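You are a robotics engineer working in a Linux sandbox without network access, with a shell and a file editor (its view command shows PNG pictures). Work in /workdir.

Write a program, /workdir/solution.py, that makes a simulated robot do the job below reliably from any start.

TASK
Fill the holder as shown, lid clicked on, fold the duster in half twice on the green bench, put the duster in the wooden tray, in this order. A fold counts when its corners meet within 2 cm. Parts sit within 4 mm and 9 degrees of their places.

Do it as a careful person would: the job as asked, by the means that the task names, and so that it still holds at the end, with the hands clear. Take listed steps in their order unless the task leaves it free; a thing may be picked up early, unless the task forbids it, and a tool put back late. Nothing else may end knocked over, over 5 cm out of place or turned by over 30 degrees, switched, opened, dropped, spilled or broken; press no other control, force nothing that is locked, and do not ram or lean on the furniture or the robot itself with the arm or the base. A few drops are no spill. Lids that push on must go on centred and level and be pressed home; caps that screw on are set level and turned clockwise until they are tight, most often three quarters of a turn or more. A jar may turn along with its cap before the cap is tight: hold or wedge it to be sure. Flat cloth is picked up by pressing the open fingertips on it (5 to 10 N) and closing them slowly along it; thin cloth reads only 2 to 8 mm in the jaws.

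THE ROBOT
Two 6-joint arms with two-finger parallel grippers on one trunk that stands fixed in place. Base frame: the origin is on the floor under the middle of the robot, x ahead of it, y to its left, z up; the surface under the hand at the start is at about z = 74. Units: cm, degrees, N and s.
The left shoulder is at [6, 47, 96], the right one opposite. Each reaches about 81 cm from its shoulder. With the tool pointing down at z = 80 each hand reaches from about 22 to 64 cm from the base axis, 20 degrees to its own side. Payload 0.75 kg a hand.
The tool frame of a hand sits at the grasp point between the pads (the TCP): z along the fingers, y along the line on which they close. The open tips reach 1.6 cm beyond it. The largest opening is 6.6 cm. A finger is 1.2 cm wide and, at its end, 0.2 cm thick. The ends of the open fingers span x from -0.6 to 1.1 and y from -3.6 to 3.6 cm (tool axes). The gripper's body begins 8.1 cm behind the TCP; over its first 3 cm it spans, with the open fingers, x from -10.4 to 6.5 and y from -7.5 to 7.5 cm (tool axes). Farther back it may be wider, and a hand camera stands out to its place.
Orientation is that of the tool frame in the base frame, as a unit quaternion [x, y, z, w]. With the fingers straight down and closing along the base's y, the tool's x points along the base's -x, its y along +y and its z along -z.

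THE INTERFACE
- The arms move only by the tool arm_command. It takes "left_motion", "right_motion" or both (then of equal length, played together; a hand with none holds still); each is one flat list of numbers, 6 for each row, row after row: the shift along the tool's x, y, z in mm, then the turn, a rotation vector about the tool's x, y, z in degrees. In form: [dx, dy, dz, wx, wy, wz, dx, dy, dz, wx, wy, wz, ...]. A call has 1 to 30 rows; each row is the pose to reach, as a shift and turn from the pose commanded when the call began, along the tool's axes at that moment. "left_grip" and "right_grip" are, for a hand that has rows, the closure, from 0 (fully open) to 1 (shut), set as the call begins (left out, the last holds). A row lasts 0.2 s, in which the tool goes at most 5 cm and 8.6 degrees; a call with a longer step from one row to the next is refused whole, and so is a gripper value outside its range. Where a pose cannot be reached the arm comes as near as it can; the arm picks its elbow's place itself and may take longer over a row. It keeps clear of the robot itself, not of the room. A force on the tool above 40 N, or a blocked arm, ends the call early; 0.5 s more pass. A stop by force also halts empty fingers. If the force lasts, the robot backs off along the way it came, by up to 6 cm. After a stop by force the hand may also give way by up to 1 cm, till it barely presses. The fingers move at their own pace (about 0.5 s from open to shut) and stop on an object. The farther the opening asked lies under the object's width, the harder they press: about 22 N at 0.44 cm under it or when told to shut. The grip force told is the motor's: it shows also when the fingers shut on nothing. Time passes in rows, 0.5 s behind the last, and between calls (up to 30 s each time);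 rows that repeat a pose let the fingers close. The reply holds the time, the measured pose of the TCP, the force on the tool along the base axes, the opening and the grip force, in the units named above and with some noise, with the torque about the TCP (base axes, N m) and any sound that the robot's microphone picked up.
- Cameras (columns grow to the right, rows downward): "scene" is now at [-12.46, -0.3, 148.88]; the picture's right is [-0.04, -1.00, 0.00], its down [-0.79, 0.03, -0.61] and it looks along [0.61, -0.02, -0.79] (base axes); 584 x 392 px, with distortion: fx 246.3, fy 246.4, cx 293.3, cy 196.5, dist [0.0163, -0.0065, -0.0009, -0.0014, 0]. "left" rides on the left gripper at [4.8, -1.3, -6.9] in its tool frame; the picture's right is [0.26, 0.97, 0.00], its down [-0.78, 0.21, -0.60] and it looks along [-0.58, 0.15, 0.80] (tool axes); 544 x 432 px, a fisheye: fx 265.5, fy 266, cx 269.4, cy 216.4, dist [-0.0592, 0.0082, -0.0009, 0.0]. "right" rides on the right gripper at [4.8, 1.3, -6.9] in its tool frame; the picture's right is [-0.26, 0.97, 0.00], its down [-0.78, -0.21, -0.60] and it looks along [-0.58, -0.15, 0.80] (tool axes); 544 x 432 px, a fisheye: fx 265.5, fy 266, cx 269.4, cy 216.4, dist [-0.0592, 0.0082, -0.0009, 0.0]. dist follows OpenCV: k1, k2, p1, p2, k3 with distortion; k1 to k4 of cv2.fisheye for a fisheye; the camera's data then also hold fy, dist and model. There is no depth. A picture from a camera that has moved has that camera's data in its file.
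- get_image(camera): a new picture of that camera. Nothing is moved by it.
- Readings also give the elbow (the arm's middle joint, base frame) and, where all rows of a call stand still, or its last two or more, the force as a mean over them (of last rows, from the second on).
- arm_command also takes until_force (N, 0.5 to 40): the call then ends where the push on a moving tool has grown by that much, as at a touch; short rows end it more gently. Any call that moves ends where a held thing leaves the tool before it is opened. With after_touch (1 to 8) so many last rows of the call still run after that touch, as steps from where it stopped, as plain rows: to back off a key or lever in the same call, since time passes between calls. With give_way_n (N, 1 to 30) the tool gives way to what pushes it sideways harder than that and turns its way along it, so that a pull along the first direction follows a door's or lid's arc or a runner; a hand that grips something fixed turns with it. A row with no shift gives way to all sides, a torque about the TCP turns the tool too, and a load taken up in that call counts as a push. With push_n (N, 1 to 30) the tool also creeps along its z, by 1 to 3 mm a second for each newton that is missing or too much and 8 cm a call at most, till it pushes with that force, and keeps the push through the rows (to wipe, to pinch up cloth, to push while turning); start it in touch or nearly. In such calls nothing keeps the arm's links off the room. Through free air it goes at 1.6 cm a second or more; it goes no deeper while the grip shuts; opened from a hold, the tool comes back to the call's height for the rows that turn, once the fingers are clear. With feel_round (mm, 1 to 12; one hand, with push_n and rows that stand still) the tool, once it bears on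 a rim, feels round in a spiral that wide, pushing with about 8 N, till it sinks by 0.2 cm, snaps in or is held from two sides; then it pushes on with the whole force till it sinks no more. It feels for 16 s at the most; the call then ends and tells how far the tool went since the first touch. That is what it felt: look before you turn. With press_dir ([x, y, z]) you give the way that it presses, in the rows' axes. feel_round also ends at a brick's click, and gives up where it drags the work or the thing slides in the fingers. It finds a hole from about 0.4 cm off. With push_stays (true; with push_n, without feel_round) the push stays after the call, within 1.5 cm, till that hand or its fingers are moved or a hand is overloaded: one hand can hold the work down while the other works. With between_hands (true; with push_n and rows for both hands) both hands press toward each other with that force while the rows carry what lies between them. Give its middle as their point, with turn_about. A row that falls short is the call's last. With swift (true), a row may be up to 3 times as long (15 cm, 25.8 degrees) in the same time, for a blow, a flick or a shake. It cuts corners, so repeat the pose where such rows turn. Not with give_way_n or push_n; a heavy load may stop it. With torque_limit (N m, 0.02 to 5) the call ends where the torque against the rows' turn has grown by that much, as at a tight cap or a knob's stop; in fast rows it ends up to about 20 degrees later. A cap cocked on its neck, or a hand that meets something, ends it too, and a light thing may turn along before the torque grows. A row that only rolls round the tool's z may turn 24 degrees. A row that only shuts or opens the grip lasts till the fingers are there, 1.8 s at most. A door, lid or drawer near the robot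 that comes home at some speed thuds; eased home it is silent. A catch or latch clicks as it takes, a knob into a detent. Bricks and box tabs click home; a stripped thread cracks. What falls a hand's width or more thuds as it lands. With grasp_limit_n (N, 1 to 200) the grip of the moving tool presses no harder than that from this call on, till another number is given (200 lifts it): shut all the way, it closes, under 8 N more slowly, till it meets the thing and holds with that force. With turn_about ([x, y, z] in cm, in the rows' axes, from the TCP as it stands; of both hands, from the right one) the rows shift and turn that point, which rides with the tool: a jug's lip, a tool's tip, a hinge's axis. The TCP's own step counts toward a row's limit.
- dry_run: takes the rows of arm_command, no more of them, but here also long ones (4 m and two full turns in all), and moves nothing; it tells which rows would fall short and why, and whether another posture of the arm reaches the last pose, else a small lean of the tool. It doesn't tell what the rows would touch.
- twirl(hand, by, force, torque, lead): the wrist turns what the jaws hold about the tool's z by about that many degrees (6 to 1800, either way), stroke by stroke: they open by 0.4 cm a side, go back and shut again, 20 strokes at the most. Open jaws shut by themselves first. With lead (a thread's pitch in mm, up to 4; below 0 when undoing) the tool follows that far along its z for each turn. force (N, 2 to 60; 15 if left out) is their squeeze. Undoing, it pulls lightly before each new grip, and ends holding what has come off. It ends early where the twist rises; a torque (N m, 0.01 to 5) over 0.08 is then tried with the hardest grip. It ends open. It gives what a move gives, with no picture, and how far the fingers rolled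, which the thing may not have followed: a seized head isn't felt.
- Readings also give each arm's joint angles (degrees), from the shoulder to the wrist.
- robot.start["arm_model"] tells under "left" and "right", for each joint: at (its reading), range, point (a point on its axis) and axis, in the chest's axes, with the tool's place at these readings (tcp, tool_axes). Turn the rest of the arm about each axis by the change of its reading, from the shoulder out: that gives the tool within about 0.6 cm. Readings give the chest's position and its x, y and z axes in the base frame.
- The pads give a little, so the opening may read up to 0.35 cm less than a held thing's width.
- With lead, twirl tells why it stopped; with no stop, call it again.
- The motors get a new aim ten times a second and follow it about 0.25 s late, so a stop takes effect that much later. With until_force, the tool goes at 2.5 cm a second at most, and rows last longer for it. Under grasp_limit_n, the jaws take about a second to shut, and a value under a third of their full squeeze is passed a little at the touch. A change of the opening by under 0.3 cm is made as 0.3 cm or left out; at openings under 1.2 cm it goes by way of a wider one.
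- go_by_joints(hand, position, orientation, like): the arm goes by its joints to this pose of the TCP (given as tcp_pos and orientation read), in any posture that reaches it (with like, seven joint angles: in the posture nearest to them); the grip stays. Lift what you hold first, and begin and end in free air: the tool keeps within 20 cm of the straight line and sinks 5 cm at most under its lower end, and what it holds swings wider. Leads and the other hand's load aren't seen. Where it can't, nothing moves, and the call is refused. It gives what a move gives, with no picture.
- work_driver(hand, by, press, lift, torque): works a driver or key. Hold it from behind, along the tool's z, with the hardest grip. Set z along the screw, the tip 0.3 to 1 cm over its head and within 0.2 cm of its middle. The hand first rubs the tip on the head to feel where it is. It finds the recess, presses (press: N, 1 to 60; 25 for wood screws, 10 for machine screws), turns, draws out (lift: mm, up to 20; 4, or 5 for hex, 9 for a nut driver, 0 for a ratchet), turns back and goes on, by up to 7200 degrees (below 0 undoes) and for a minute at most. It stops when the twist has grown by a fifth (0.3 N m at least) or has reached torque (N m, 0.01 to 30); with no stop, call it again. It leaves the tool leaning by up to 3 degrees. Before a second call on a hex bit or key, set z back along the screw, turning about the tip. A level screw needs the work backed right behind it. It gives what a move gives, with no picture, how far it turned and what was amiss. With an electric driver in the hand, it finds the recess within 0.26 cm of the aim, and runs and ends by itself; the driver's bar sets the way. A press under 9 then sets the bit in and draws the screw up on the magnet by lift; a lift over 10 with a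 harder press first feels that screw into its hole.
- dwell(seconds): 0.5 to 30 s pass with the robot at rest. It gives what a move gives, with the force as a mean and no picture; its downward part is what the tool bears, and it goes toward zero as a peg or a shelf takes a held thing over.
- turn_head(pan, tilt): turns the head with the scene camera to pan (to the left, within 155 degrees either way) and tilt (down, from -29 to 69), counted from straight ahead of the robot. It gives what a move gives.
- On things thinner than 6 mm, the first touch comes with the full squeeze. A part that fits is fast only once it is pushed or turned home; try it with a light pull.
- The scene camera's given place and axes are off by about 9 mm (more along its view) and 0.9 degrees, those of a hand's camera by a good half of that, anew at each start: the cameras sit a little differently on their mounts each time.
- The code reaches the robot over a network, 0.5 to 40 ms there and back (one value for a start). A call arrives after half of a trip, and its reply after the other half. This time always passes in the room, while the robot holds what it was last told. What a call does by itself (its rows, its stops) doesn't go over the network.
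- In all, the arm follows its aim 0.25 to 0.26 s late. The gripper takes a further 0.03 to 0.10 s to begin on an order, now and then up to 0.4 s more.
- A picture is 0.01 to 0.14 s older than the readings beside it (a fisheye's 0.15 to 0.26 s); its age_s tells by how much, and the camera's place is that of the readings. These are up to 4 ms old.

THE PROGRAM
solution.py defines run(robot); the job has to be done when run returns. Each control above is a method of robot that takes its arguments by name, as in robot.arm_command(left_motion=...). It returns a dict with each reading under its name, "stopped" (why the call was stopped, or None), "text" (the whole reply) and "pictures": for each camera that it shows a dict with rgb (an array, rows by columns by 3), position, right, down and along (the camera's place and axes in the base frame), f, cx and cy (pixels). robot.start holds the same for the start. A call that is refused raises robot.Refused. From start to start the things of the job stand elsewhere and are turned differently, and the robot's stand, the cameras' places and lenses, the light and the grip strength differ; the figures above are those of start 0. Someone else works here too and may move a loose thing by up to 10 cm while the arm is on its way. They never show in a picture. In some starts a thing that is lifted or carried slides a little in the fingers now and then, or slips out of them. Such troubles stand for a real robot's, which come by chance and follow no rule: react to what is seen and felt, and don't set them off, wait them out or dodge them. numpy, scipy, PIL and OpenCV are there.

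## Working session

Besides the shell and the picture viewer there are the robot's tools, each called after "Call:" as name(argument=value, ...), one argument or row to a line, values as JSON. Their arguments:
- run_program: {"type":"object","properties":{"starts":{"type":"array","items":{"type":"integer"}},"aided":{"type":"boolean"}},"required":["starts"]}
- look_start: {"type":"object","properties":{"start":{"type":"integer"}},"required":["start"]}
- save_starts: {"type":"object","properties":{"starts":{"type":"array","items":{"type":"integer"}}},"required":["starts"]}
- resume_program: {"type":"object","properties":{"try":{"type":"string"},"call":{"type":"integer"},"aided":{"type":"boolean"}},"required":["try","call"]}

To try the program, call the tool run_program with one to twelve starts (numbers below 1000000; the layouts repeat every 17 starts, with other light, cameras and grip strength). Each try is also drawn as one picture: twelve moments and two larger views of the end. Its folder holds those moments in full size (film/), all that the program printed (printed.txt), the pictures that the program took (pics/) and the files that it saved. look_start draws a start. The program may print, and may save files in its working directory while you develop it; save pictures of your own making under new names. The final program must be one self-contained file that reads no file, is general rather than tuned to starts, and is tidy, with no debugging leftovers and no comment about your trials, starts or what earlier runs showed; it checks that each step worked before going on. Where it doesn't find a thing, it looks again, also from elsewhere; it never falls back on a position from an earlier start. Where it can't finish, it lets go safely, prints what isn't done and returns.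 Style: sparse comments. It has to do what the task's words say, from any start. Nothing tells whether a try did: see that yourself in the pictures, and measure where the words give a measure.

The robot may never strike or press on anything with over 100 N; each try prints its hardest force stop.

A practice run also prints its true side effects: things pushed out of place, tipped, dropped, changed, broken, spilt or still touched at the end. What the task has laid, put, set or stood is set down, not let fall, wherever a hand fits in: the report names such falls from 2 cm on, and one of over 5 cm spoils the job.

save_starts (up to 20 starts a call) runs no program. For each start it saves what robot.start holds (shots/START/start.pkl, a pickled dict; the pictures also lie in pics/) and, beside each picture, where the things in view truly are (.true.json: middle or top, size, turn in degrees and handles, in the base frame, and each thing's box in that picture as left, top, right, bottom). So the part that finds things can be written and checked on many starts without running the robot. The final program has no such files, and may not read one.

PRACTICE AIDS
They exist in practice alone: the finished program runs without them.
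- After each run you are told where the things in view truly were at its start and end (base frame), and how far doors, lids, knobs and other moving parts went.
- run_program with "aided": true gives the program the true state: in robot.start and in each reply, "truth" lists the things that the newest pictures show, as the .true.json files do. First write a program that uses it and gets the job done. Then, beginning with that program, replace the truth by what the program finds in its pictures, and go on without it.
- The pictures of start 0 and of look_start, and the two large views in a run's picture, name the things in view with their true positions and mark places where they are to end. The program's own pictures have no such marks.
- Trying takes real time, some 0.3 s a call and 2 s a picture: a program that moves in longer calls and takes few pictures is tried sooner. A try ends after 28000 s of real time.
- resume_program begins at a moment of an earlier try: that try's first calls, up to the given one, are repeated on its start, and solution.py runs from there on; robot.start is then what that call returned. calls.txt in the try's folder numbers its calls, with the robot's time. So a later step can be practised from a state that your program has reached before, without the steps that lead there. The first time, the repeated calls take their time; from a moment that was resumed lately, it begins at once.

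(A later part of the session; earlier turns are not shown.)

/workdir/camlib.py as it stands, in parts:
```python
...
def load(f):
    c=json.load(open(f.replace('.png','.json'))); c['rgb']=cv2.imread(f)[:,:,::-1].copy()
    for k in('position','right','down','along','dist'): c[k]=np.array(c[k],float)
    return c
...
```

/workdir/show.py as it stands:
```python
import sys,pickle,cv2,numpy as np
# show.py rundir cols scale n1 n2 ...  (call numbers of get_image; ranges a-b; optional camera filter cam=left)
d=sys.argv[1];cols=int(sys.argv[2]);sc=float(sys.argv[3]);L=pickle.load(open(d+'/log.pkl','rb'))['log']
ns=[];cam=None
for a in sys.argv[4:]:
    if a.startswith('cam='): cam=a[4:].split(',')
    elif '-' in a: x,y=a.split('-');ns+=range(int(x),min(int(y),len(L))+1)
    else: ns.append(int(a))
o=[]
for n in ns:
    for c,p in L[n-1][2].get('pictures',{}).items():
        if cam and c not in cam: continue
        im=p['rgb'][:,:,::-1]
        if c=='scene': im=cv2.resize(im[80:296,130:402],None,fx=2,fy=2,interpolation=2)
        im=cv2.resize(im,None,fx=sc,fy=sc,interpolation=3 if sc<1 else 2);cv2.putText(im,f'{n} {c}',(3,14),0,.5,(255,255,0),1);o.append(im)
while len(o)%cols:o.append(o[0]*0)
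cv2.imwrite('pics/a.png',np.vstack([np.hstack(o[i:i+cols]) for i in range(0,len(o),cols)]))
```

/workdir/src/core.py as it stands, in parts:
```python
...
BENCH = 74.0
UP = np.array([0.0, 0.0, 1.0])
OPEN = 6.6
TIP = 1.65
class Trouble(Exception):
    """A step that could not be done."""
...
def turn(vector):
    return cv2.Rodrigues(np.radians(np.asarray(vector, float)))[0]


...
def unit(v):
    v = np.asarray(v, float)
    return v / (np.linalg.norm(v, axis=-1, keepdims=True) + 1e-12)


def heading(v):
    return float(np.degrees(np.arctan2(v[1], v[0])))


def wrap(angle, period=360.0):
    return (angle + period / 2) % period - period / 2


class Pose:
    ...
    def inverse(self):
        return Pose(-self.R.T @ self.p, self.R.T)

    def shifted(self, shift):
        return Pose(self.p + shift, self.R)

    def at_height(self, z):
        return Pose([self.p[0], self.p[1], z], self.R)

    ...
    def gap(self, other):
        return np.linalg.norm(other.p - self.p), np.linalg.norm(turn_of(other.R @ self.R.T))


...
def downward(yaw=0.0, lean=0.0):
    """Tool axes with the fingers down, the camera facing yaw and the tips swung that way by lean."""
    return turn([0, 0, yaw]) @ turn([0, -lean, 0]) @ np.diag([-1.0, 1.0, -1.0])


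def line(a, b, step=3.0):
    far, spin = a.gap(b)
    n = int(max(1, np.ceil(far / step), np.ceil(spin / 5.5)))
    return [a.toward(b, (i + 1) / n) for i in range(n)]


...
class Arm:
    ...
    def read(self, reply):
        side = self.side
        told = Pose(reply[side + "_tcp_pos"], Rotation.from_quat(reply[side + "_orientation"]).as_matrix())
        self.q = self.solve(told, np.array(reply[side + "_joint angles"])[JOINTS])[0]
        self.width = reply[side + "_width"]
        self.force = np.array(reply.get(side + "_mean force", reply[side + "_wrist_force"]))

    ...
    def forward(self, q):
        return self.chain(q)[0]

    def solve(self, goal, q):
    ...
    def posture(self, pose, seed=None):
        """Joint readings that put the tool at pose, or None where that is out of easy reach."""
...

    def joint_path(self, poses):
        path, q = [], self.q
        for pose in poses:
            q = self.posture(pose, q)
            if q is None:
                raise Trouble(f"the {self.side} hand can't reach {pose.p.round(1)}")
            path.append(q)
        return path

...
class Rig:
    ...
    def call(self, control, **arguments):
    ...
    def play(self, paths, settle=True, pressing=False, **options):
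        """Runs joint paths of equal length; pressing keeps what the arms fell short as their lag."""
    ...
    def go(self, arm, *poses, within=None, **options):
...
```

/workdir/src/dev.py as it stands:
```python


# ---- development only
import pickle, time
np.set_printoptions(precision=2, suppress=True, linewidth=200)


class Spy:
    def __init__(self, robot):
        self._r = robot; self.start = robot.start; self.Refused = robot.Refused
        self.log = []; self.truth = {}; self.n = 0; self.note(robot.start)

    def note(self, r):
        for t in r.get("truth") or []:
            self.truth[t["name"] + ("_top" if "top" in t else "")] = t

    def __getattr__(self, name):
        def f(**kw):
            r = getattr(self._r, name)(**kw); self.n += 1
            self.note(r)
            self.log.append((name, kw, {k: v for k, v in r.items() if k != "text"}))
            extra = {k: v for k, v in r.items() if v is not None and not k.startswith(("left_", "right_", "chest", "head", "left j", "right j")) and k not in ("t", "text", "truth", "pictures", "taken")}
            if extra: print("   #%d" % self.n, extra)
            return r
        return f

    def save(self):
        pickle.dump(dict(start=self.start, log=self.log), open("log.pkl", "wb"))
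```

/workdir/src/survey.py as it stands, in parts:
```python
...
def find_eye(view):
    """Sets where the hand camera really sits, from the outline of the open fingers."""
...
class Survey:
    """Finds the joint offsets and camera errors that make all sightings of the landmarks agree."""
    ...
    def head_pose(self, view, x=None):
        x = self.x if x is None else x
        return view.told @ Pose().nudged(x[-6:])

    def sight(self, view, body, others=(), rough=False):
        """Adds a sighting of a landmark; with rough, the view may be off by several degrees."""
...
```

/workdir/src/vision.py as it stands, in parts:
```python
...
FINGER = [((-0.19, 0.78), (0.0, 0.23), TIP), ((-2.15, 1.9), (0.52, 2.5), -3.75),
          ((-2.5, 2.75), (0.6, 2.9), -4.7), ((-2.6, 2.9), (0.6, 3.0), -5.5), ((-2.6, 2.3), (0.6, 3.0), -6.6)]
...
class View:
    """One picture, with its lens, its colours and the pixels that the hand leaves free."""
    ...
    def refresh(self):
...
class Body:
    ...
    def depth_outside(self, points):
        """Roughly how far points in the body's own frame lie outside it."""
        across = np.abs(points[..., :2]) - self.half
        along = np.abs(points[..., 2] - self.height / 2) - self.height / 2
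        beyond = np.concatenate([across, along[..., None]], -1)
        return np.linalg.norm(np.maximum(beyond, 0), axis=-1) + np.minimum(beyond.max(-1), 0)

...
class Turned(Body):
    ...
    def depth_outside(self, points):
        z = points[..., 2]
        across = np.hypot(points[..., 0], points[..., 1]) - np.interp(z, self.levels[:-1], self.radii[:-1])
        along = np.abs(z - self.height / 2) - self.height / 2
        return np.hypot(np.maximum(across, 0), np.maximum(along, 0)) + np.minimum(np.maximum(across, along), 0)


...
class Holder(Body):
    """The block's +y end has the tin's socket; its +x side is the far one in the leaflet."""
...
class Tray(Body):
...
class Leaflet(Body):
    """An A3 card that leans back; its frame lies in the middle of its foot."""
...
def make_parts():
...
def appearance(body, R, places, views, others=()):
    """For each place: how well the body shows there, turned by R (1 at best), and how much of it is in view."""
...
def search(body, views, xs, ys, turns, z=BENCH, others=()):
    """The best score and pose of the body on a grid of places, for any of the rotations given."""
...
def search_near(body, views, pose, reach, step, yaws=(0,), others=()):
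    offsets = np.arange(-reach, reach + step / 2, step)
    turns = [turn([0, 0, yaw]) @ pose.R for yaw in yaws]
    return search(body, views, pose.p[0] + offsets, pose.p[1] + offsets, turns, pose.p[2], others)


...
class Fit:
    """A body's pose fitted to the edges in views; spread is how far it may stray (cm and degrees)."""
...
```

View /workdir/pics/a.png

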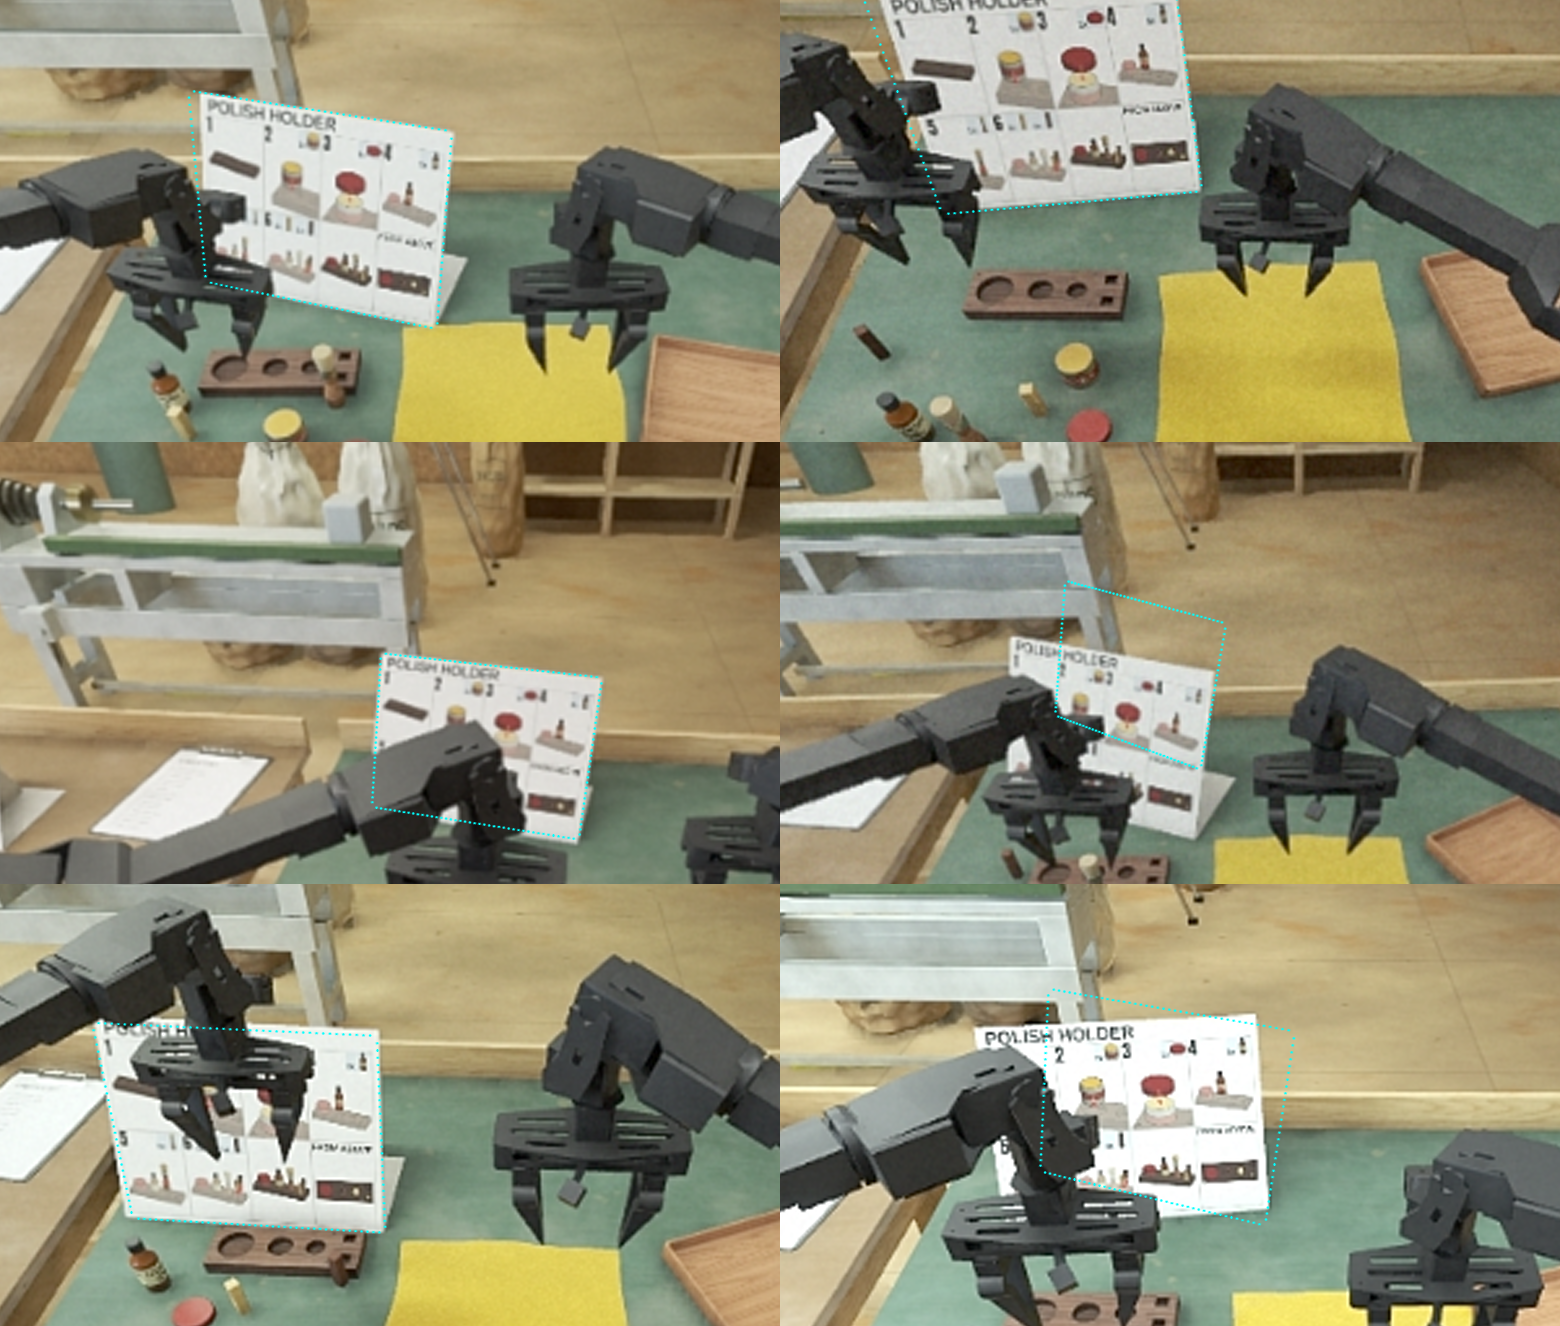

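```bash
cd /workdir; cat > src/cell.py <<'E'


# ---------------------------------------------------------------- the bench and what stands on it

def lattice(xs, ys, zs, spacing=1.1):
    axes = [np.linspace(low, high, 1 + int(np.ceil((high - low) / spacing))) for low, high in (xs, ys)]
    return np.array(np.meshgrid(*axes, zs)).reshape(3, -1).T


def hand_points(width):
    """Points over the gripper, its camera and the wrist, in the tool frame."""
    levels = [row[2] for row in FINGER][::-1]
    xs, ys = (np.array([row[i] for row in FINGER])[::-1] for i in (0, 1))
    finger = np.array([[x, y + width / 2, z] for z in np.arange(TIP, -6.6, -0.68)
                       for x in np.linspace(*(np.interp(z, levels, column) for column in xs.T), 4)
                       for y in (np.interp(z, levels, column) for column in ys.T)])
    return np.vstack([finger, finger * (1, -1, 1), lattice((-3.8, 2.5), (-7.7, 7.7), [-6.5]),
                      lattice((-3.8, 2.5), (-7.7, 7.7), [-10], 3), lattice((3.5, 6.6), (-2.6, 2.6), [-6.3]),
                      lattice((-11.8, -3.5), (-2.5, 2.5), [-8.7]), lattice((-11.8, 6), (-4, 4), [-14, -20], 4)])


class Cell:
    """What the robot knows of the bench, and the moves that keep clear of it."""

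    def __init__(self, robot):
        self.robot = robot
        self.rig = Rig(robot)
        self.holder, self.tray, self.leaflet = Holder(), Tray(), Leaflet()
        self.parts = make_parts()
        self.seated = []
        self.survey = None

    def bodies(self, *without):
        return [body for body in (self.holder, self.tray, self.leaflet, *self.parts)
                if body.pose is not None and body not in without]

    def look(self, arm=None):
        camera = arm.side if arm else "scene"
        view = View(self.robot.get_image(camera=camera)["pictures"][camera], arm)
        if self.survey and not arm:
            view.pose = self.survey.head_pose(view)
        return view

    def clearance(self, poses, points, *without):
        spots = np.concatenate([pose(points) for pose in poses])
        gaps = [body.depth_outside(body.pose.inverse()(spots)).min() for body in self.bodies(*without)]
        trunk = np.maximum(spots[:, 0] - 21, spots[:, 2] - 84).min()
        return min(trunk, *gaps)

    def route(self, arm, goal, load=None):
        """A joint path up, across and down, at the lowest height that clears everything."""
        points, start = hand_points(arm.width), arm.pose
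        if load:
            points = np.r_[points, load.held(load.edges[::3, :3])]
        for height in np.arange(max(start.p[2], goal.p[2]), 108, 1.0):
            up, over = start.at_height(height), goal.at_height(height)
            first, last = arm.posture(up, arm.q), arm.posture(over)
            if first is None or last is None:
                continue
            far = np.linalg.norm(over.p - up.p)
            n = int(np.ceil(max(far / 3.0, up.gap(over)[1] / 5.5, np.abs(last - first).max() / 6, 1)))
            across = [first + (last - first) * (i + 1) / n for i in range(n)]
            poses = [arm.forward(first + (last - first) * s + arm.offsets) for s in np.linspace(0, 1, 2 * n + 1)]
            low = min(pose(points)[:, 2].min() for pose in poses)
            if low > BENCH + 1.2 and self.clearance(poses, points, load) > 1.3:
                rise = arm.joint_path(line(start, up)) + [first] if height > start.p[2] + 0.3 else []
                fall = [last] + arm.joint_path(line(over, goal), last) if height > goal.p[2] + 0.3 else []
                return rise + across + fall
        raise Trouble(f"the {arm.side} hand has no clear way to {goal.p.round(1)}")

    def travel(self, arm, goal, load=None, **options):
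        return self.rig.play({arm: self.route(arm, goal, load)}, **options)

    def vantage(self, arm, spot, yaw=0.0, lean=0.0):
        """Moves to the nearest free pose to the one given, and takes a picture there."""
        back = unit((arm.shoulder - spot) * (1, 1, 0))
        for retreat in (0, 2, -2, 4, -4, 6, -6, 9, -9, 12, 16, 20):
            pose = Pose(spot + retreat * back, downward(yaw, lean))
            if arm.posture(pose) is not None and self.clearance([pose], hand_points(OPEN)) > 2.5:
                self.travel(arm, pose)
                break
        return self.look(arm)

    def park(self, *arms):
        for arm in arms:
            self.travel(arm, Pose([30, 1.1 * arm.shoulder[1], 102], downward()))

    # ------------------------------------------------------------ first looks

    def find_fixture(self, body, view, xs, ys, yaws):
        others = self.bodies(body)
        score, pose = search(body, [view], xs, ys, [turn([0, 0, yaw]) for yaw in yaws], others=others)
        pose = search_near(body, [view], pose, 1.5, 0.5, range(-6, 7, 2), others)[1]
        fit = Fit(body, [view], pose, [2, 2, 0.01, 0.01, 0.01, 5], (4, 3, 2, 1.5))
        print(body.name, round(score, 2), round(fit.support, 2), fit.pose.p)
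        if score > 0.1 and fit.support > 0.5:
            body.pose = fit.pose

    def take_stock(self):
        rig = self.rig
        unsure = [arm for arm in rig.arms if not find_eye(View(self.robot.start["pictures"][arm.side], arm))]
        self.park(*rig.arms)
        for arm in unsure:
            find_eye(self.look(arm))
        self.survey = Survey(rig.arms)
        for pan, tilt in ((0, 48), (15, 42), (-15, 55)):
            rig.call("turn_head", pan=pan, tilt=tilt)
            view = self.look()
            if self.holder.pose is None:
                self.find_fixture(self.holder, view, np.arange(30, 76), np.arange(-5, 66), range(-40, 41, 10))
            if self.tray.pose is None:
                self.find_fixture(self.tray, view, np.arange(28, 76, 1.5), np.arange(-72, 10, 1.5), range(-45, 45, 9))
            if self.leaflet.pose is None:
                self.find_fixture(self.leaflet, view, np.arange(45, 105, 1.5), np.arange(-10, 70, 2), range(-36, 37, 6))
            for landmark in self.bodies(self.leaflet):
                self.survey.sight(view, landmark)
            if self.holder.pose and self.tray.pose:
                return view
        raise Trouble("the holder or the tray is not to be seen")

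    def calibrate(self, arm, landmark, stations):
        """Looks at a landmark from stations round it (x, y, z, yaw, lean) to learn the arm's errors."""
        views, seen = [], 0
        for x, y, z, yaw, lean in stations:
            views.append(self.vantage(arm, landmark.pose.p + (x, y, z), yaw, lean))
            fit = self.survey.sight(views[-1], landmark, rough=seen < 3)
            if fit:
                seen += 1
                self.survey.solve()
        print(arm.side, seen, arm.offsets, self.survey.sizes)
        if seen < 3:
            raise Trouble(f"the {arm.side} hand's camera can't make out the {landmark.name}")
        for view in views:
            view.refresh()
        return views

    # ------------------------------------------------------------ loose parts

    def refine(self, part, views, guess, reach=0.5):
        """The part's pose on the bench near guess, if the views bear it out."""
        others = self.bodies(part, self.leaflet)
        yaws = range(-45, 45, 15) if part.symmetry else (0,)
        score, pose = search_near(part, views, guess, reach, reach / 4, yaws, [o for o in others if o in self.parts])
        fit = Fit(part, views, pose, [0.5, 0.5, 0.01, 0.01, 0.01, 15 if part.symmetry else 0.01], (5, 3, 2, 2), others)
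        print("  refine", part.name, round(score, 2), round(fit.support, 2), fit.expected, fit.pose.p)
        return fit.pose if score > 0.2 and fit.support > 0.4 else None

    def locate(self, parts, views):
        centre = self.holder.pose.p
        places = lattice((max(20, centre[0] - 38), centre[0] + 14), (centre[1] - 32, centre[1] + 32), [BENCH], 0.7)
        for part in parts:
            part.pose = None
        for part in parts:
            free = np.ones(len(places), bool)
            for other in self.bodies(self.leaflet):
                free &= other.depth_outside(other.pose.inverse()(places + 0.6 * UP)) > 0.6 * part.radius
            scores = appearance(part, np.eye(3), places[free], views)[0]
            part.pose = self.refine(part, views, Pose(places[free][scores.argmax()]))
E
cat > src/fill.py <<'E'


# ---------------------------------------------------------------- filling the holder

FLOOR = 1.0
# Height of the fingertips above each part's foot, and the part's width there.
GRIPS = {"tin": (2.4, 5.2), "lid": (0.35, 5.7), "bottle": (4.4, 3.6), "brush": (6.8, 2.25),
         "pale stick": (4.1, 1.6), "dark stick": (4.1, 1.6)}
PAD = 0.3


class Filler:
    def __init__(self, cell):
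        self.cell, self.rig, self.arm = cell, cell.rig, cell.rig.left
        self.named = {part.name: part for part in cell.parts}

    @staticmethod
    def opening(part):
        return min(OPEN, GRIPS[part.name][1] + 1.7)

    @staticmethod
    def grasp(part, pose, yaw):
        R = downward(yaw)
        return Pose(pose.p + (GRIPS[part.name][0] + TIP) * UP - PAD * R[:, 0], R)

    def best_yaw(self, part, pose, yaws, liked, extra=()):
        """The turn of the hand that leaves it most room on its way down to the part at pose."""
        points, choices = hand_points(self.opening(part)), []
        for yaw in yaws:
            way = [self.grasp(part, pose, yaw).shifted(rise * UP) for rise in (0, 1.5, 3, 5, 8)]
            if all(self.arm.posture(step) is not None for step in (way[0], way[-1])):
                room = self.cell.clearance(way, points, part, *extra)
                choices.append((min(room, 1.5) - abs(yaw - liked) / 150, room, yaw))
        if not choices or max(choices)[1] < 0.1:
            raise Trouble(f"there is no room for the hand at the {part.name}")
        print("  yaw", max(choices))
        return max(choices)[2]

    def pick_yaw(self, part):
        if part.symmetry:
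            yaws = wrap(heading(part.pose.R[:, 0]), 90) + np.arange(-180, 181, 90)
        else:
            yaws = np.arange(-170, 171, 10)
        return self.best_yaw(part, part.pose, yaws, 40)

    def pick(self, part):
        cell, arm = self.cell, self.arm
        yaw = self.pick_yaw(part)
        rise = part.height - GRIPS[part.name][0] + 2.0
        self.rig.grip(arm, self.opening(part))
        cell.travel(arm, self.grasp(part, part.pose, yaw).shifted(rise * UP))
        for height in (0.0, None):
            pose = cell.refine(part, [cell.look(arm)], part.pose)
            if pose is None:
                return False
            part.pose = pose
            if part.symmetry:
                yaw += wrap(heading(pose.R[:, 0]) - yaw, 90)
            self.rig.go(arm, self.grasp(part, pose, yaw), within=0.15, step=1.5)
        self.rig.grip(arm, 0, grasp_limit_n=20)
        part.held = arm.pose.inverse() @ part.pose
        print("  width", arm.width, "held", part.held.p)
        return abs(arm.width - GRIPS[part.name][1] + 0.15) < 0.35

    def seat_pose(self, part, holder):
        if part.name == "lid":
            return holder @ self.cell.holder.pose.inverse() @ self.named["tin"].pose.shifted(3.3 * UP)
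        x, y, _ = Holder.sockets[part.name]
        return holder @ Pose([x, y, FLOOR])

    def over(self, part, seat, rise, R):
        """The tool pose, turned about as R, that holds the part upright at rise above its seat."""
        now = R @ part.held.R
        R = turn(np.degrees(np.cross(now[:, 2], seat.R[:, 2]))) @ R
        if part.symmetry:
            R = turn([0, 0, wrap(heading(seat.R[:, 0]) - heading((R @ part.held.R)[:, 0]), 90)]) @ R
        return Pose(seat.p + rise * UP - R @ part.held.p, R)

    def measure(self, part):
        """Sees how the part lies in the fingers, and where its seat is as the hand's camera has it."""
        cell, arm = self.cell, self.arm
        view = cell.look(arm)
        grip = part.held.inverse()([PAD, 0, TIP - 0.3])
        fit = Fit(part, [view], view.tool @ part.held, [0.25] * 3 + [4, 4, 4 if part.symmetry else 0.01], (8, 5, 3, 2, 2), pivot=grip)
        part.pose, part.held = fit.pose, view.tool.inverse() @ fit.pose
        holder = cell.holder.pose
        seen = Fit(cell.holder, [view], holder, [0.3] * 3 + [0.3] * 3, (6, 4, 2.5, 2), cell.bodies(cell.holder, cell.leaflet),
                   holder.inverse()(view.pose.p))
        seat = self.seat_pose(part, seen.pose if seen.support > 0.5 else holder)
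        print("  measure sup %.2f %d %.2f %d" % (fit.support, fit.expected, seen.support, seen.expected), "held", part.held.p, (part.held.R[:2, 2] * 57.3),
              "off", part.pose.p - seat.p, "drift", seat.p - self.seat_pose(part, holder).p, DEV(self, part))
        return seat

    def place(self, part):
        cell, arm, rig = self.cell, self.arm, self.rig
        seat = self.seat_pose(part, cell.holder.pose)
        depth = 0.9 if part.name == "lid" else Holder.height - FLOOR
        across = heading(cell.holder.pose.R[:, 1])
        yaws = across + (np.array([0, -180]) if part.symmetry else np.arange(-200, 61, 10))
        R = downward(self.best_yaw(part, seat, yaws, across))
        cell.travel(arm, self.over(part, seat, depth + 2.2, R), part)
        for attempt in range(4):
            for rise in (1.0, 0.35):
                seat = self.measure(part)
                rig.go(arm, self.over(part, seat, depth + rise, R))
            seat = self.measure(part)
            if np.hypot(*(part.pose.p - seat.p)[:2]) < 0.08 + 0.02 * attempt:
                rig.go(arm, self.over(part, seat, -0.25, R), step=0.5)
                print("  down", (arm.pose @ part.held).p - seat.p, arm.force)
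                self.measure(part)
                if part.name == "lid":
                    r = rig.call("arm_command", left_motion=[0.0] * 6 * 15, push_n=22)
                    print("  push", (arm.pose @ part.held).p - seat.p, arm.force, r["text"][-300:] if 0 else "")
                    self.measure(part)
                    break
                if (arm.pose @ part.held).p[2] - seat.p[2] < 0.5 * depth:
                    break
            rig.go(arm, self.over(part, seat, depth + 2.0, R))
        rig.grip(arm, self.opening(part))
        rig.go(arm, arm.pose.shifted((part.height - GRIPS[part.name][0] + 2.5) * UP), step=1.5)
        part.pose = seat
        view = cell.look(arm)
        fit = Fit(part, [view], seat, [0.3, 0.3, 0.5, 3, 3, 4 if part.symmetry else 0.01], (8, 5, 3, 2, 2), cell.bodies(part, cell.leaflet))
        print("  seated", round(fit.support, 2), fit.pose.p - seat.p, fit.pose.R[:2, 2] * 57.3, DEV(self, part))
        cell.seated.append(part)

    def fill(self):
        cell, arm = self.cell, self.arm
        views = cell.calibrate(arm, cell.holder, [(-8, 0, 26, 0, -20), (-10, 12, 22, -20, -10), (-20, 0, 20, 0, 0), (-10, -12, 22, 20, -10),
                                                  (-2, -4, 17, 80, 0), (-4, 4, 17, -60, 0)])
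        cell.locate(cell.parts, views)
        for part in cell.parts:
            print(part.name, "#", cell.robot.n)
            if part.pose is not None and self.pick(part):
                self.place(part)
            else:
                self.rig.grip(arm, OPEN)
                print("  FAILED to pick")
E
cat > src/t_fill.py <<'E'


NAMES = {'tin': 'polish tin', 'lid': 'red lid', 'bottle': 'lemon oil bottle', 'brush': 'round wax brush', 'pale stick': 'pale filler stick', 'dark stick': 'dark filler stick'}


def DEV(f, part):
    T = f.cell.robot.truth
    if NAMES[part.name] not in T or "green bench_top" not in T: return "#%d" % f.cell.robot.n
    t = T[NAMES[part.name]]; b = T["green bench_top"]["top"]
    x, y, _ = Holder.sockets.get(part.name, Holder.sockets["tin"])
    return "#%d true %s tilt %s" % (f.cell.robot.n, np.array(t["centre"]) - [b[0] - 10 + x, b[1] + 34 + y, 74 + part.height / 2], t.get("tilt"))


def run(robot):
    spy = Spy(robot)
    try:
        cell = Cell(spy)
        cell.take_stock()
        Filler(cell).fill()
        cell.park(cell.rig.left)
        cell.calibrate(cell.rig.right, cell.tray, [(-4, 0, 26, 0, -10), (-4, 10, 22, -40, 0), (-4, -10, 22, 40, 0), (0, 4, 20, -90, 0), (-16, 0, 16, 0, 15)])
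    except Trouble as e:
        print("TROUBLE", e)
    finally:
        spy.save()
E
python - <<'E'
s=open('/workdir/src/core.py').read()
s=s.replace('''    def joint_path(self, poses):
        path, q = [], self.q
''','''    def joint_path(self, poses, q=None):
        path, q = [], self.q if q is None else q
''')
open('/workdir/src/core.py','w').write(s)
E
cat > mk.sh <<'E'
cd /workdir/src; cat core.py vision.py survey.py cell.py fill.py $(ls cloth.py 2>/dev/null) dev.py $1.py > ../solution.py; cd ..; python -c "import solution"
E
sh mk.sh t_fill
```

```text
(no output)
```

Call:
run_program(
  starts=[0],
  aided=true,
)

```text
start 0: the program crashed; ended at 0 s after 0 calls; force stops 0; side effects: none; picture: runs/010_start0/film.png
truly, at the start (base frame, cm): polish tin middle [42.6, 28.0, 76.1], turned -127.0 degrees; lemon oil bottle middle [49.0, 45.1, 78.7], turned 162.0 degrees; round wax brush middle [49.6, 22.2, 79.6], turned -173.0 degrees; pale filler stick middle [43.6, 42.2, 77.1], turned 76.0 degrees; dark filler stick middle [29.1, 27.3, 77.1], turned -91.0 degrees; red lid middle [39.0, 18.1, 74.6], turned 103.0 degrees; duster middle [49.1, -3.8, 74.0], its own corners [[31.6, 14.1, 74.1], [31.5, -20.2, 74.1], [65.7, -21.0, 74.1], [65.8, 13.4, 74.1]], 100% lying open; green bench top [65.0, -3.0, 74.0], turned -90.0 degrees; wooden tray top [45.5, -36.4, 74.5], turned -105.0 degrees; wooden tray middle [45.5, -36.4, 75.5], turned -105.0 degrees; leaflet middle [80.7, 25.6, 87.3], turned -107.0 degrees
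truly, at the end (base frame, cm): polish tin middle [42.6, 28.0, 76.1], turned -127.0 degrees; lemon oil bottle middle [49.0, 45.1, 78.7], turned 162.0 degrees; round wax brush middle [49.6, 22.2, 79.6], turned -173.0 degrees; pale filler stick middle [43.6, 42.2, 77.1], turned 76.0 degrees; dark filler stick middle [29.1, 27.3, 77.1], turned -91.0 degrees; red lid middle [39.0, 18.1, 74.6], turned 103.0 degrees; duster middle [49.1, -3.8, 74.0], its own corners [[31.6, 14.1, 74.1], [31.5, -20.2, 74.1], [65.7, -21.0, 74.1], [65.8, 13.4, 74.1]], 100% lying open; green bench top [65.0, -3.0, 74.0], turned -90.0 degrees; wooden tray top [45.5, -36.4, 74.5], turned -105.0 degrees; wooden tray middle [45.5, -36.4, 75.5], turned -105.0 degrees; leaflet middle [80.7, 25.6, 87.3], turned -107.0 degrees
Traceback (most recent call last):
  File "solution.py", line 1162, in run
    cell.take_stock()
    ~~~~~~~~~~~~~~~^^
  File "solution.py", line 922, in take_stock
    self.park(*rig.arms)
    ~~~~~~~~~^^^^^^^^^^^
  File "solution.py", line 906, in park
    self.travel(arm, Pose([30, 1.1 * arm.shoulder[1], 102], downward()))
    ~~~~~~~~~~~^^^^^^^^^^^^^^^^^^^^^^^^^^^^^^^^^^^^^^^^^^^^^^^^^^^^^^^^^
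  File "solution.py", line 892, in travel
    return self.rig.play({arm: self.route(arm, goal, load)}, **options)
                               ~~~~~~~~~~^^^^^^^^^^^^^^^^^
  File "solution.py", line 885, in route
    if low > BENCH + 1.2 and self.clearance(poses, points, load) > 1.3:
                             ~~~~~~~~~~~~~~^^^^^^^^^^^^^^^^^^^^^
  File "solution.py", line 868, in clearance
    return min(trunk, *gaps)
TypeError: 'numpy.float64' object is not iterable
```

```bash
cd /workdir; sed -i 's/return min(trunk, \*gaps)/return min([trunk] + gaps)/' src/cell.py; cat >> src/dev.py <<'E'


import builtins
def print(*a, **k):
    with open("debug.txt", "a") as f: builtins.print(*[round(float(x), 2) if isinstance(x, (float, np.floating)) else x for x in a], file=f)
    if a and str(a[0]).startswith(("TROUBLE", "Not done", "Done")): builtins.print(*a)
E
sh mk.sh t_fill
```

```text
(no output)
```

Call:
run_program(
  starts=[0],
  aided=true,
)

```text
start 0: the program ran to its end; ended at 187 s after 111 calls; force stops 0; side effects: none; picture: runs/011_start0/film.png
truly, at the start (base frame, cm): polish tin middle [42.6, 28.0, 76.1], turned -127.0 degrees; lemon oil bottle middle [49.0, 45.1, 78.7], turned 162.0 degrees; round wax brush middle [49.6, 22.2, 79.6], turned -173.0 degrees; pale filler stick middle [43.6, 42.2, 77.1], turned 76.0 degrees; dark filler stick middle [29.1, 27.3, 77.1], turned -91.0 degrees; red lid middle [39.0, 18.1, 74.6], turned 103.0 degrees; duster middle [49.1, -3.8, 74.0], its own corners [[31.6, 14.1, 74.1], [31.5, -20.2, 74.1], [65.7, -21.0, 74.1], [65.8, 13.4, 74.1]], 100% lying open; green bench top [65.0, -3.0, 74.0], turned -90.0 degrees; wooden tray top [45.5, -36.4, 74.5], turned -105.0 degrees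; wooden tray middle [45.5, -36.4, 75.5], turned -105.0 degrees; leaflet middle [80.7, 25.6, 87.3], turned -107.0 degrees
truly, at the end (base frame, cm): polish tin middle [55.0, 38.5, 77.1], turned -38.0 degrees; lemon oil bottle middle [49.0, 45.1, 78.7], turned 162.0 degrees; round wax brush middle [55.1, 26.3, 80.6], turned -123.0 degrees; pale filler stick middle [40.7, 38.1, 74.8], turned 114.0 degrees; dark filler stick middle [29.1, 27.3, 77.1], turned -91.0 degrees; red lid middle [37.9, 48.7, 74.6], turned -68.0 degrees; duster middle [49.1, -3.8, 74.0], its own corners [[31.6, 14.1, 74.1], [31.5, -20.2, 74.1], [65.7, -21.0, 74.1], [65.8, 13.4, 74.1]], 100% lying open; green bench top [65.0, -3.0, 74.0], turned -90.0 degrees; wooden tray top [45.5, -36.4, 74.5], turned -105.0 degrees; wooden tray middle [45.5, -36.4, 75.5], turned -105.0 degrees
```

```bash
cd /workdir; cat runs/011_start0/debug.txt | cut -c1-220
```

```text
holder 0.51 0.95 [52.04 30.77 74.  ]
tray 0.65 0.78 [ 42.57 -34.95  74.  ]
leaflet 0.6 0.82 [67.91 27.93 74.  ]
left 6 [ 2.43  0.13 -0.21 -5.04  1.51 -3.53] [0.56 0.49 1.38 0.59 1.   1.73 1.04 1.27]
  refine tin 0.84 0.72 490 [41.93 27.81 74.  ]
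  refine lid 0.86 0.84 510 [38.18 17.95 74.01]
  refine bottle 0.56 0.76 638 [48.49 45.01 74.01]
  refine brush 0.61 0.62 312 [49.01 21.97 74.  ]
  refine pale stick 0.86 0.91 366 [43.04 42.12 74.  ]
  refine dark stick 0.83 0.65 537 [28.43 27.26 74.  ]
tin # 16
  yaw (np.float64(1.2333333333333334), np.float64(1.6582434779035755), np.int64(0))
  refine tin 0.77 0.76 70 [41.91 27.85 74.  ]
  refine tin 0.69 0.68 73 [41.99 27.83 74.  ]
  width 5.1 held [0.35 0.01 4.14]
  yaw (np.float64(1.0199999999999916), np.float64(1.0199999999999916), np.float64(89.49534405167915))
  measure sup 0.57 68 0.97 86 held [0.42 0.06 4.15] [-2.54  0.42] off [-0.33 -0.04  3.35] drift [-0.06 -0.1  -0.02] #31 true [-0.3  0.   4.5] tilt 1
  measure sup 0.59 68 0.83 83 held [0.46 0.07 4.12] [-2.9   0.36] off [-0.03 -0.17  2.28] drift [-0.02 -0.04  0.03] #33 true [ 0.  -0.2  3.4] tilt 2
  measure sup 0.60 68 0.82 82 held [0.47 0.08 4.11] [-2.93  0.35] off [-0.06  0.12  1.8 ] drift [ 0.14 -0.09  0.01] #35 true [0.1 0.1 2.9] tilt 3
  measure sup 0.60 68 0.92 88 held [0.48 0.07 4.11] [-2.85  0.6 ] off [ 0.21 -0.01  3.07] drift [-0.13 -0.09  0.02] #37 true [ 0.2 -0.1  4.2] tilt 3
  measure sup 0.63 68 0.89 84 held [0.48 0.07 4.11] [-2.91  0.55] off [-0.05 -0.08  2.53] drift [-0.09 -0.09  0.02] #39 true [ 0.  -0.1  3.6] tilt 3
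  measure sup 0.59 68 0.79 82 held [0.47 0.07 4.12] [-2.95  0.38] off [-0.01 -0.08  1.7 ] drift [-0.04 -0.09  0.02] #41 true [ 0.  -0.1  2.8] tilt 3
  down [-0.04  0.07 -0.05] [-0.6 -0.6  2.1]
  measure sup 0.66 68 0.79 77 held [0.49 0.09 4.12] [-3.52  0.1 ] off [-0.18  0.06 -0.03] drift [ 0.09 -0.1  -0.  ] #43 true [0.  0.  1.1] tilt 2
  seated 0.75 [ 0.01  0.18 -0.53] [0.02 0.44] #46 true [ 0.  -0.1  1. ] tilt 0
lid # 46
  yaw (np.float64(1.4333333333333333), np.float64(1.8577028931567987), np.int64(50))
  refine lid 0.85 0.49 73 [38.27 18.09 74.  ]
  refine lid 0.84 0.29 72 [38.18 18.24 74.  ]
  FAILED to pick
bottle # 54
  yaw (np.float64(1.5), np.float64(2.088815450285441), np.int64(40))
  refine bottle -1.2 0.13 128 [49.01 44.55 74.01]
  FAILED to pick
brush # 58
  yaw (np.float64(1.5), np.float64(4.420610778796057), np.int64(40))
  refine brush 0.58 0.72 87 [48.85 22.02 74.  ]
  refine brush 0.68 0.45 110 [48.81 21.99 74.  ]
  width 2.16 held [0.27 0.08 8.41]
  yaw (np.float64(1.5), np.float64(5.419999999999998), np.float64(89.49534405167915))
  measure sup 0.69 83 0.93 165 held [0.31 0.04 8.28] [-0.32  0.09] off [-0.02  0.07  3.84] drift [ 0.01 -0.04  0.01] #72 true [0.  0.  4.7] tilt 0
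  measure sup 0.72 83 0.92 156 held [0.31 0.03 8.27] [-0.25  0.14] off [-0.19  0.07  2.21] drift [-0.   -0.01  0.02] #74 true [-0.1  0.1  3.1] tilt 1
  measure sup 0.75 83 0.93 153 held [0.31 0.03 8.24] [-0.06  0.18] off [-0.09  0.05  1.69] drift [-0.09 -0.09  0.09] #76 true [0.  0.  2.6] tilt 1
  measure sup 0.70 83 0.93 158 held [0.31 0.04 8.27] [-0.22  0.11] off [ 0.43 -0.12  3.21] drift [-0.17 -0.08  0.01] #78 true [ 0.3 -0.1  4.1] tilt 0
  measure sup 0.73 83 0.94 155 held [0.3  0.03 8.28] [-0.24  0.15] off [-0.22 -0.08  2.22] drift [-0.18 -0.04  0.04] #80 true [-0.3  0.   3.1] tilt 1
  measure sup 0.72 83 0.94 155 held [0.31 0.04 8.27] [-0.22  0.13] off [0.08 0.01 1.97] drift [-0.16 -0.03  0.04] #82 true [0.  0.  2.9] tilt 0
  down [ 0.19 -0.15  0.08] [-1.3  0.   2.2]
  measure sup 0.63 84 0.92 147 held [0.37 0.02 8.28] [-0.69  0.19] off [ 0.12 -0.13  0.07] drift [-0.07 -0.11  0.03] #84 true [ 0.1 -0.1  1. ] tilt 0
  seated 0.71 [ 0.2  -0.14  0.04] [0.21 0.16] #87 true [ 0.1 -0.1  1. ] tilt 0
pale stick # 87
  yaw (np.float64(0.6658905279896895), np.float64(1.0325292427469253), np.float64(-14.995807213585366))
  refine pale stick -0.85 0.0 84 [43.54 41.87 74.  ]
  FAILED to pick
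dark stick # 91
  yaw (np.float64(1.2140833290390523), np.float64(2.2492553539104705), np.float64(82.88750064414215))
  refine dark stick 0.85 0.89 84 [28.46 27.42 74.  ]
  refine dark stick 0.84 0.32 81 [28.18 27.42 74.  ]
  FAILED to pick
right 5 [-0.78  0.38 -1.26  3.45  2.14 -2.7 ] [0.65 0.43 1.38 0.59 0.98 1.75 1.04 1.25 1.4  0.51 4.8  1.   2.24]
```

```bash
cd /workdir; python show.py runs/011_start0 5 0.7 17-96 cam=left; grep -n "" runs/011_start0/calls.txt | sed -n 46,60p | cut -c1-150
```

```text
46:46 79.2 s get_image
47:47 80.2 s arm_command
48:48 85.1 s arm_command
49:49 85.1 s get_image
50:50 86.7 s arm_command
51:51 88.2 s arm_command
52:52 89.5 s arm_command
53:53 89.5 s get_image
54:54 90.4 s arm_command
55:55 91.4 s arm_command
56:56 95.6 s arm_command
57:57 95.6 s get_image
58:58 96.7 s arm_command
59:59 97.9 s arm_command
60:60 101.0 s arm_command
```

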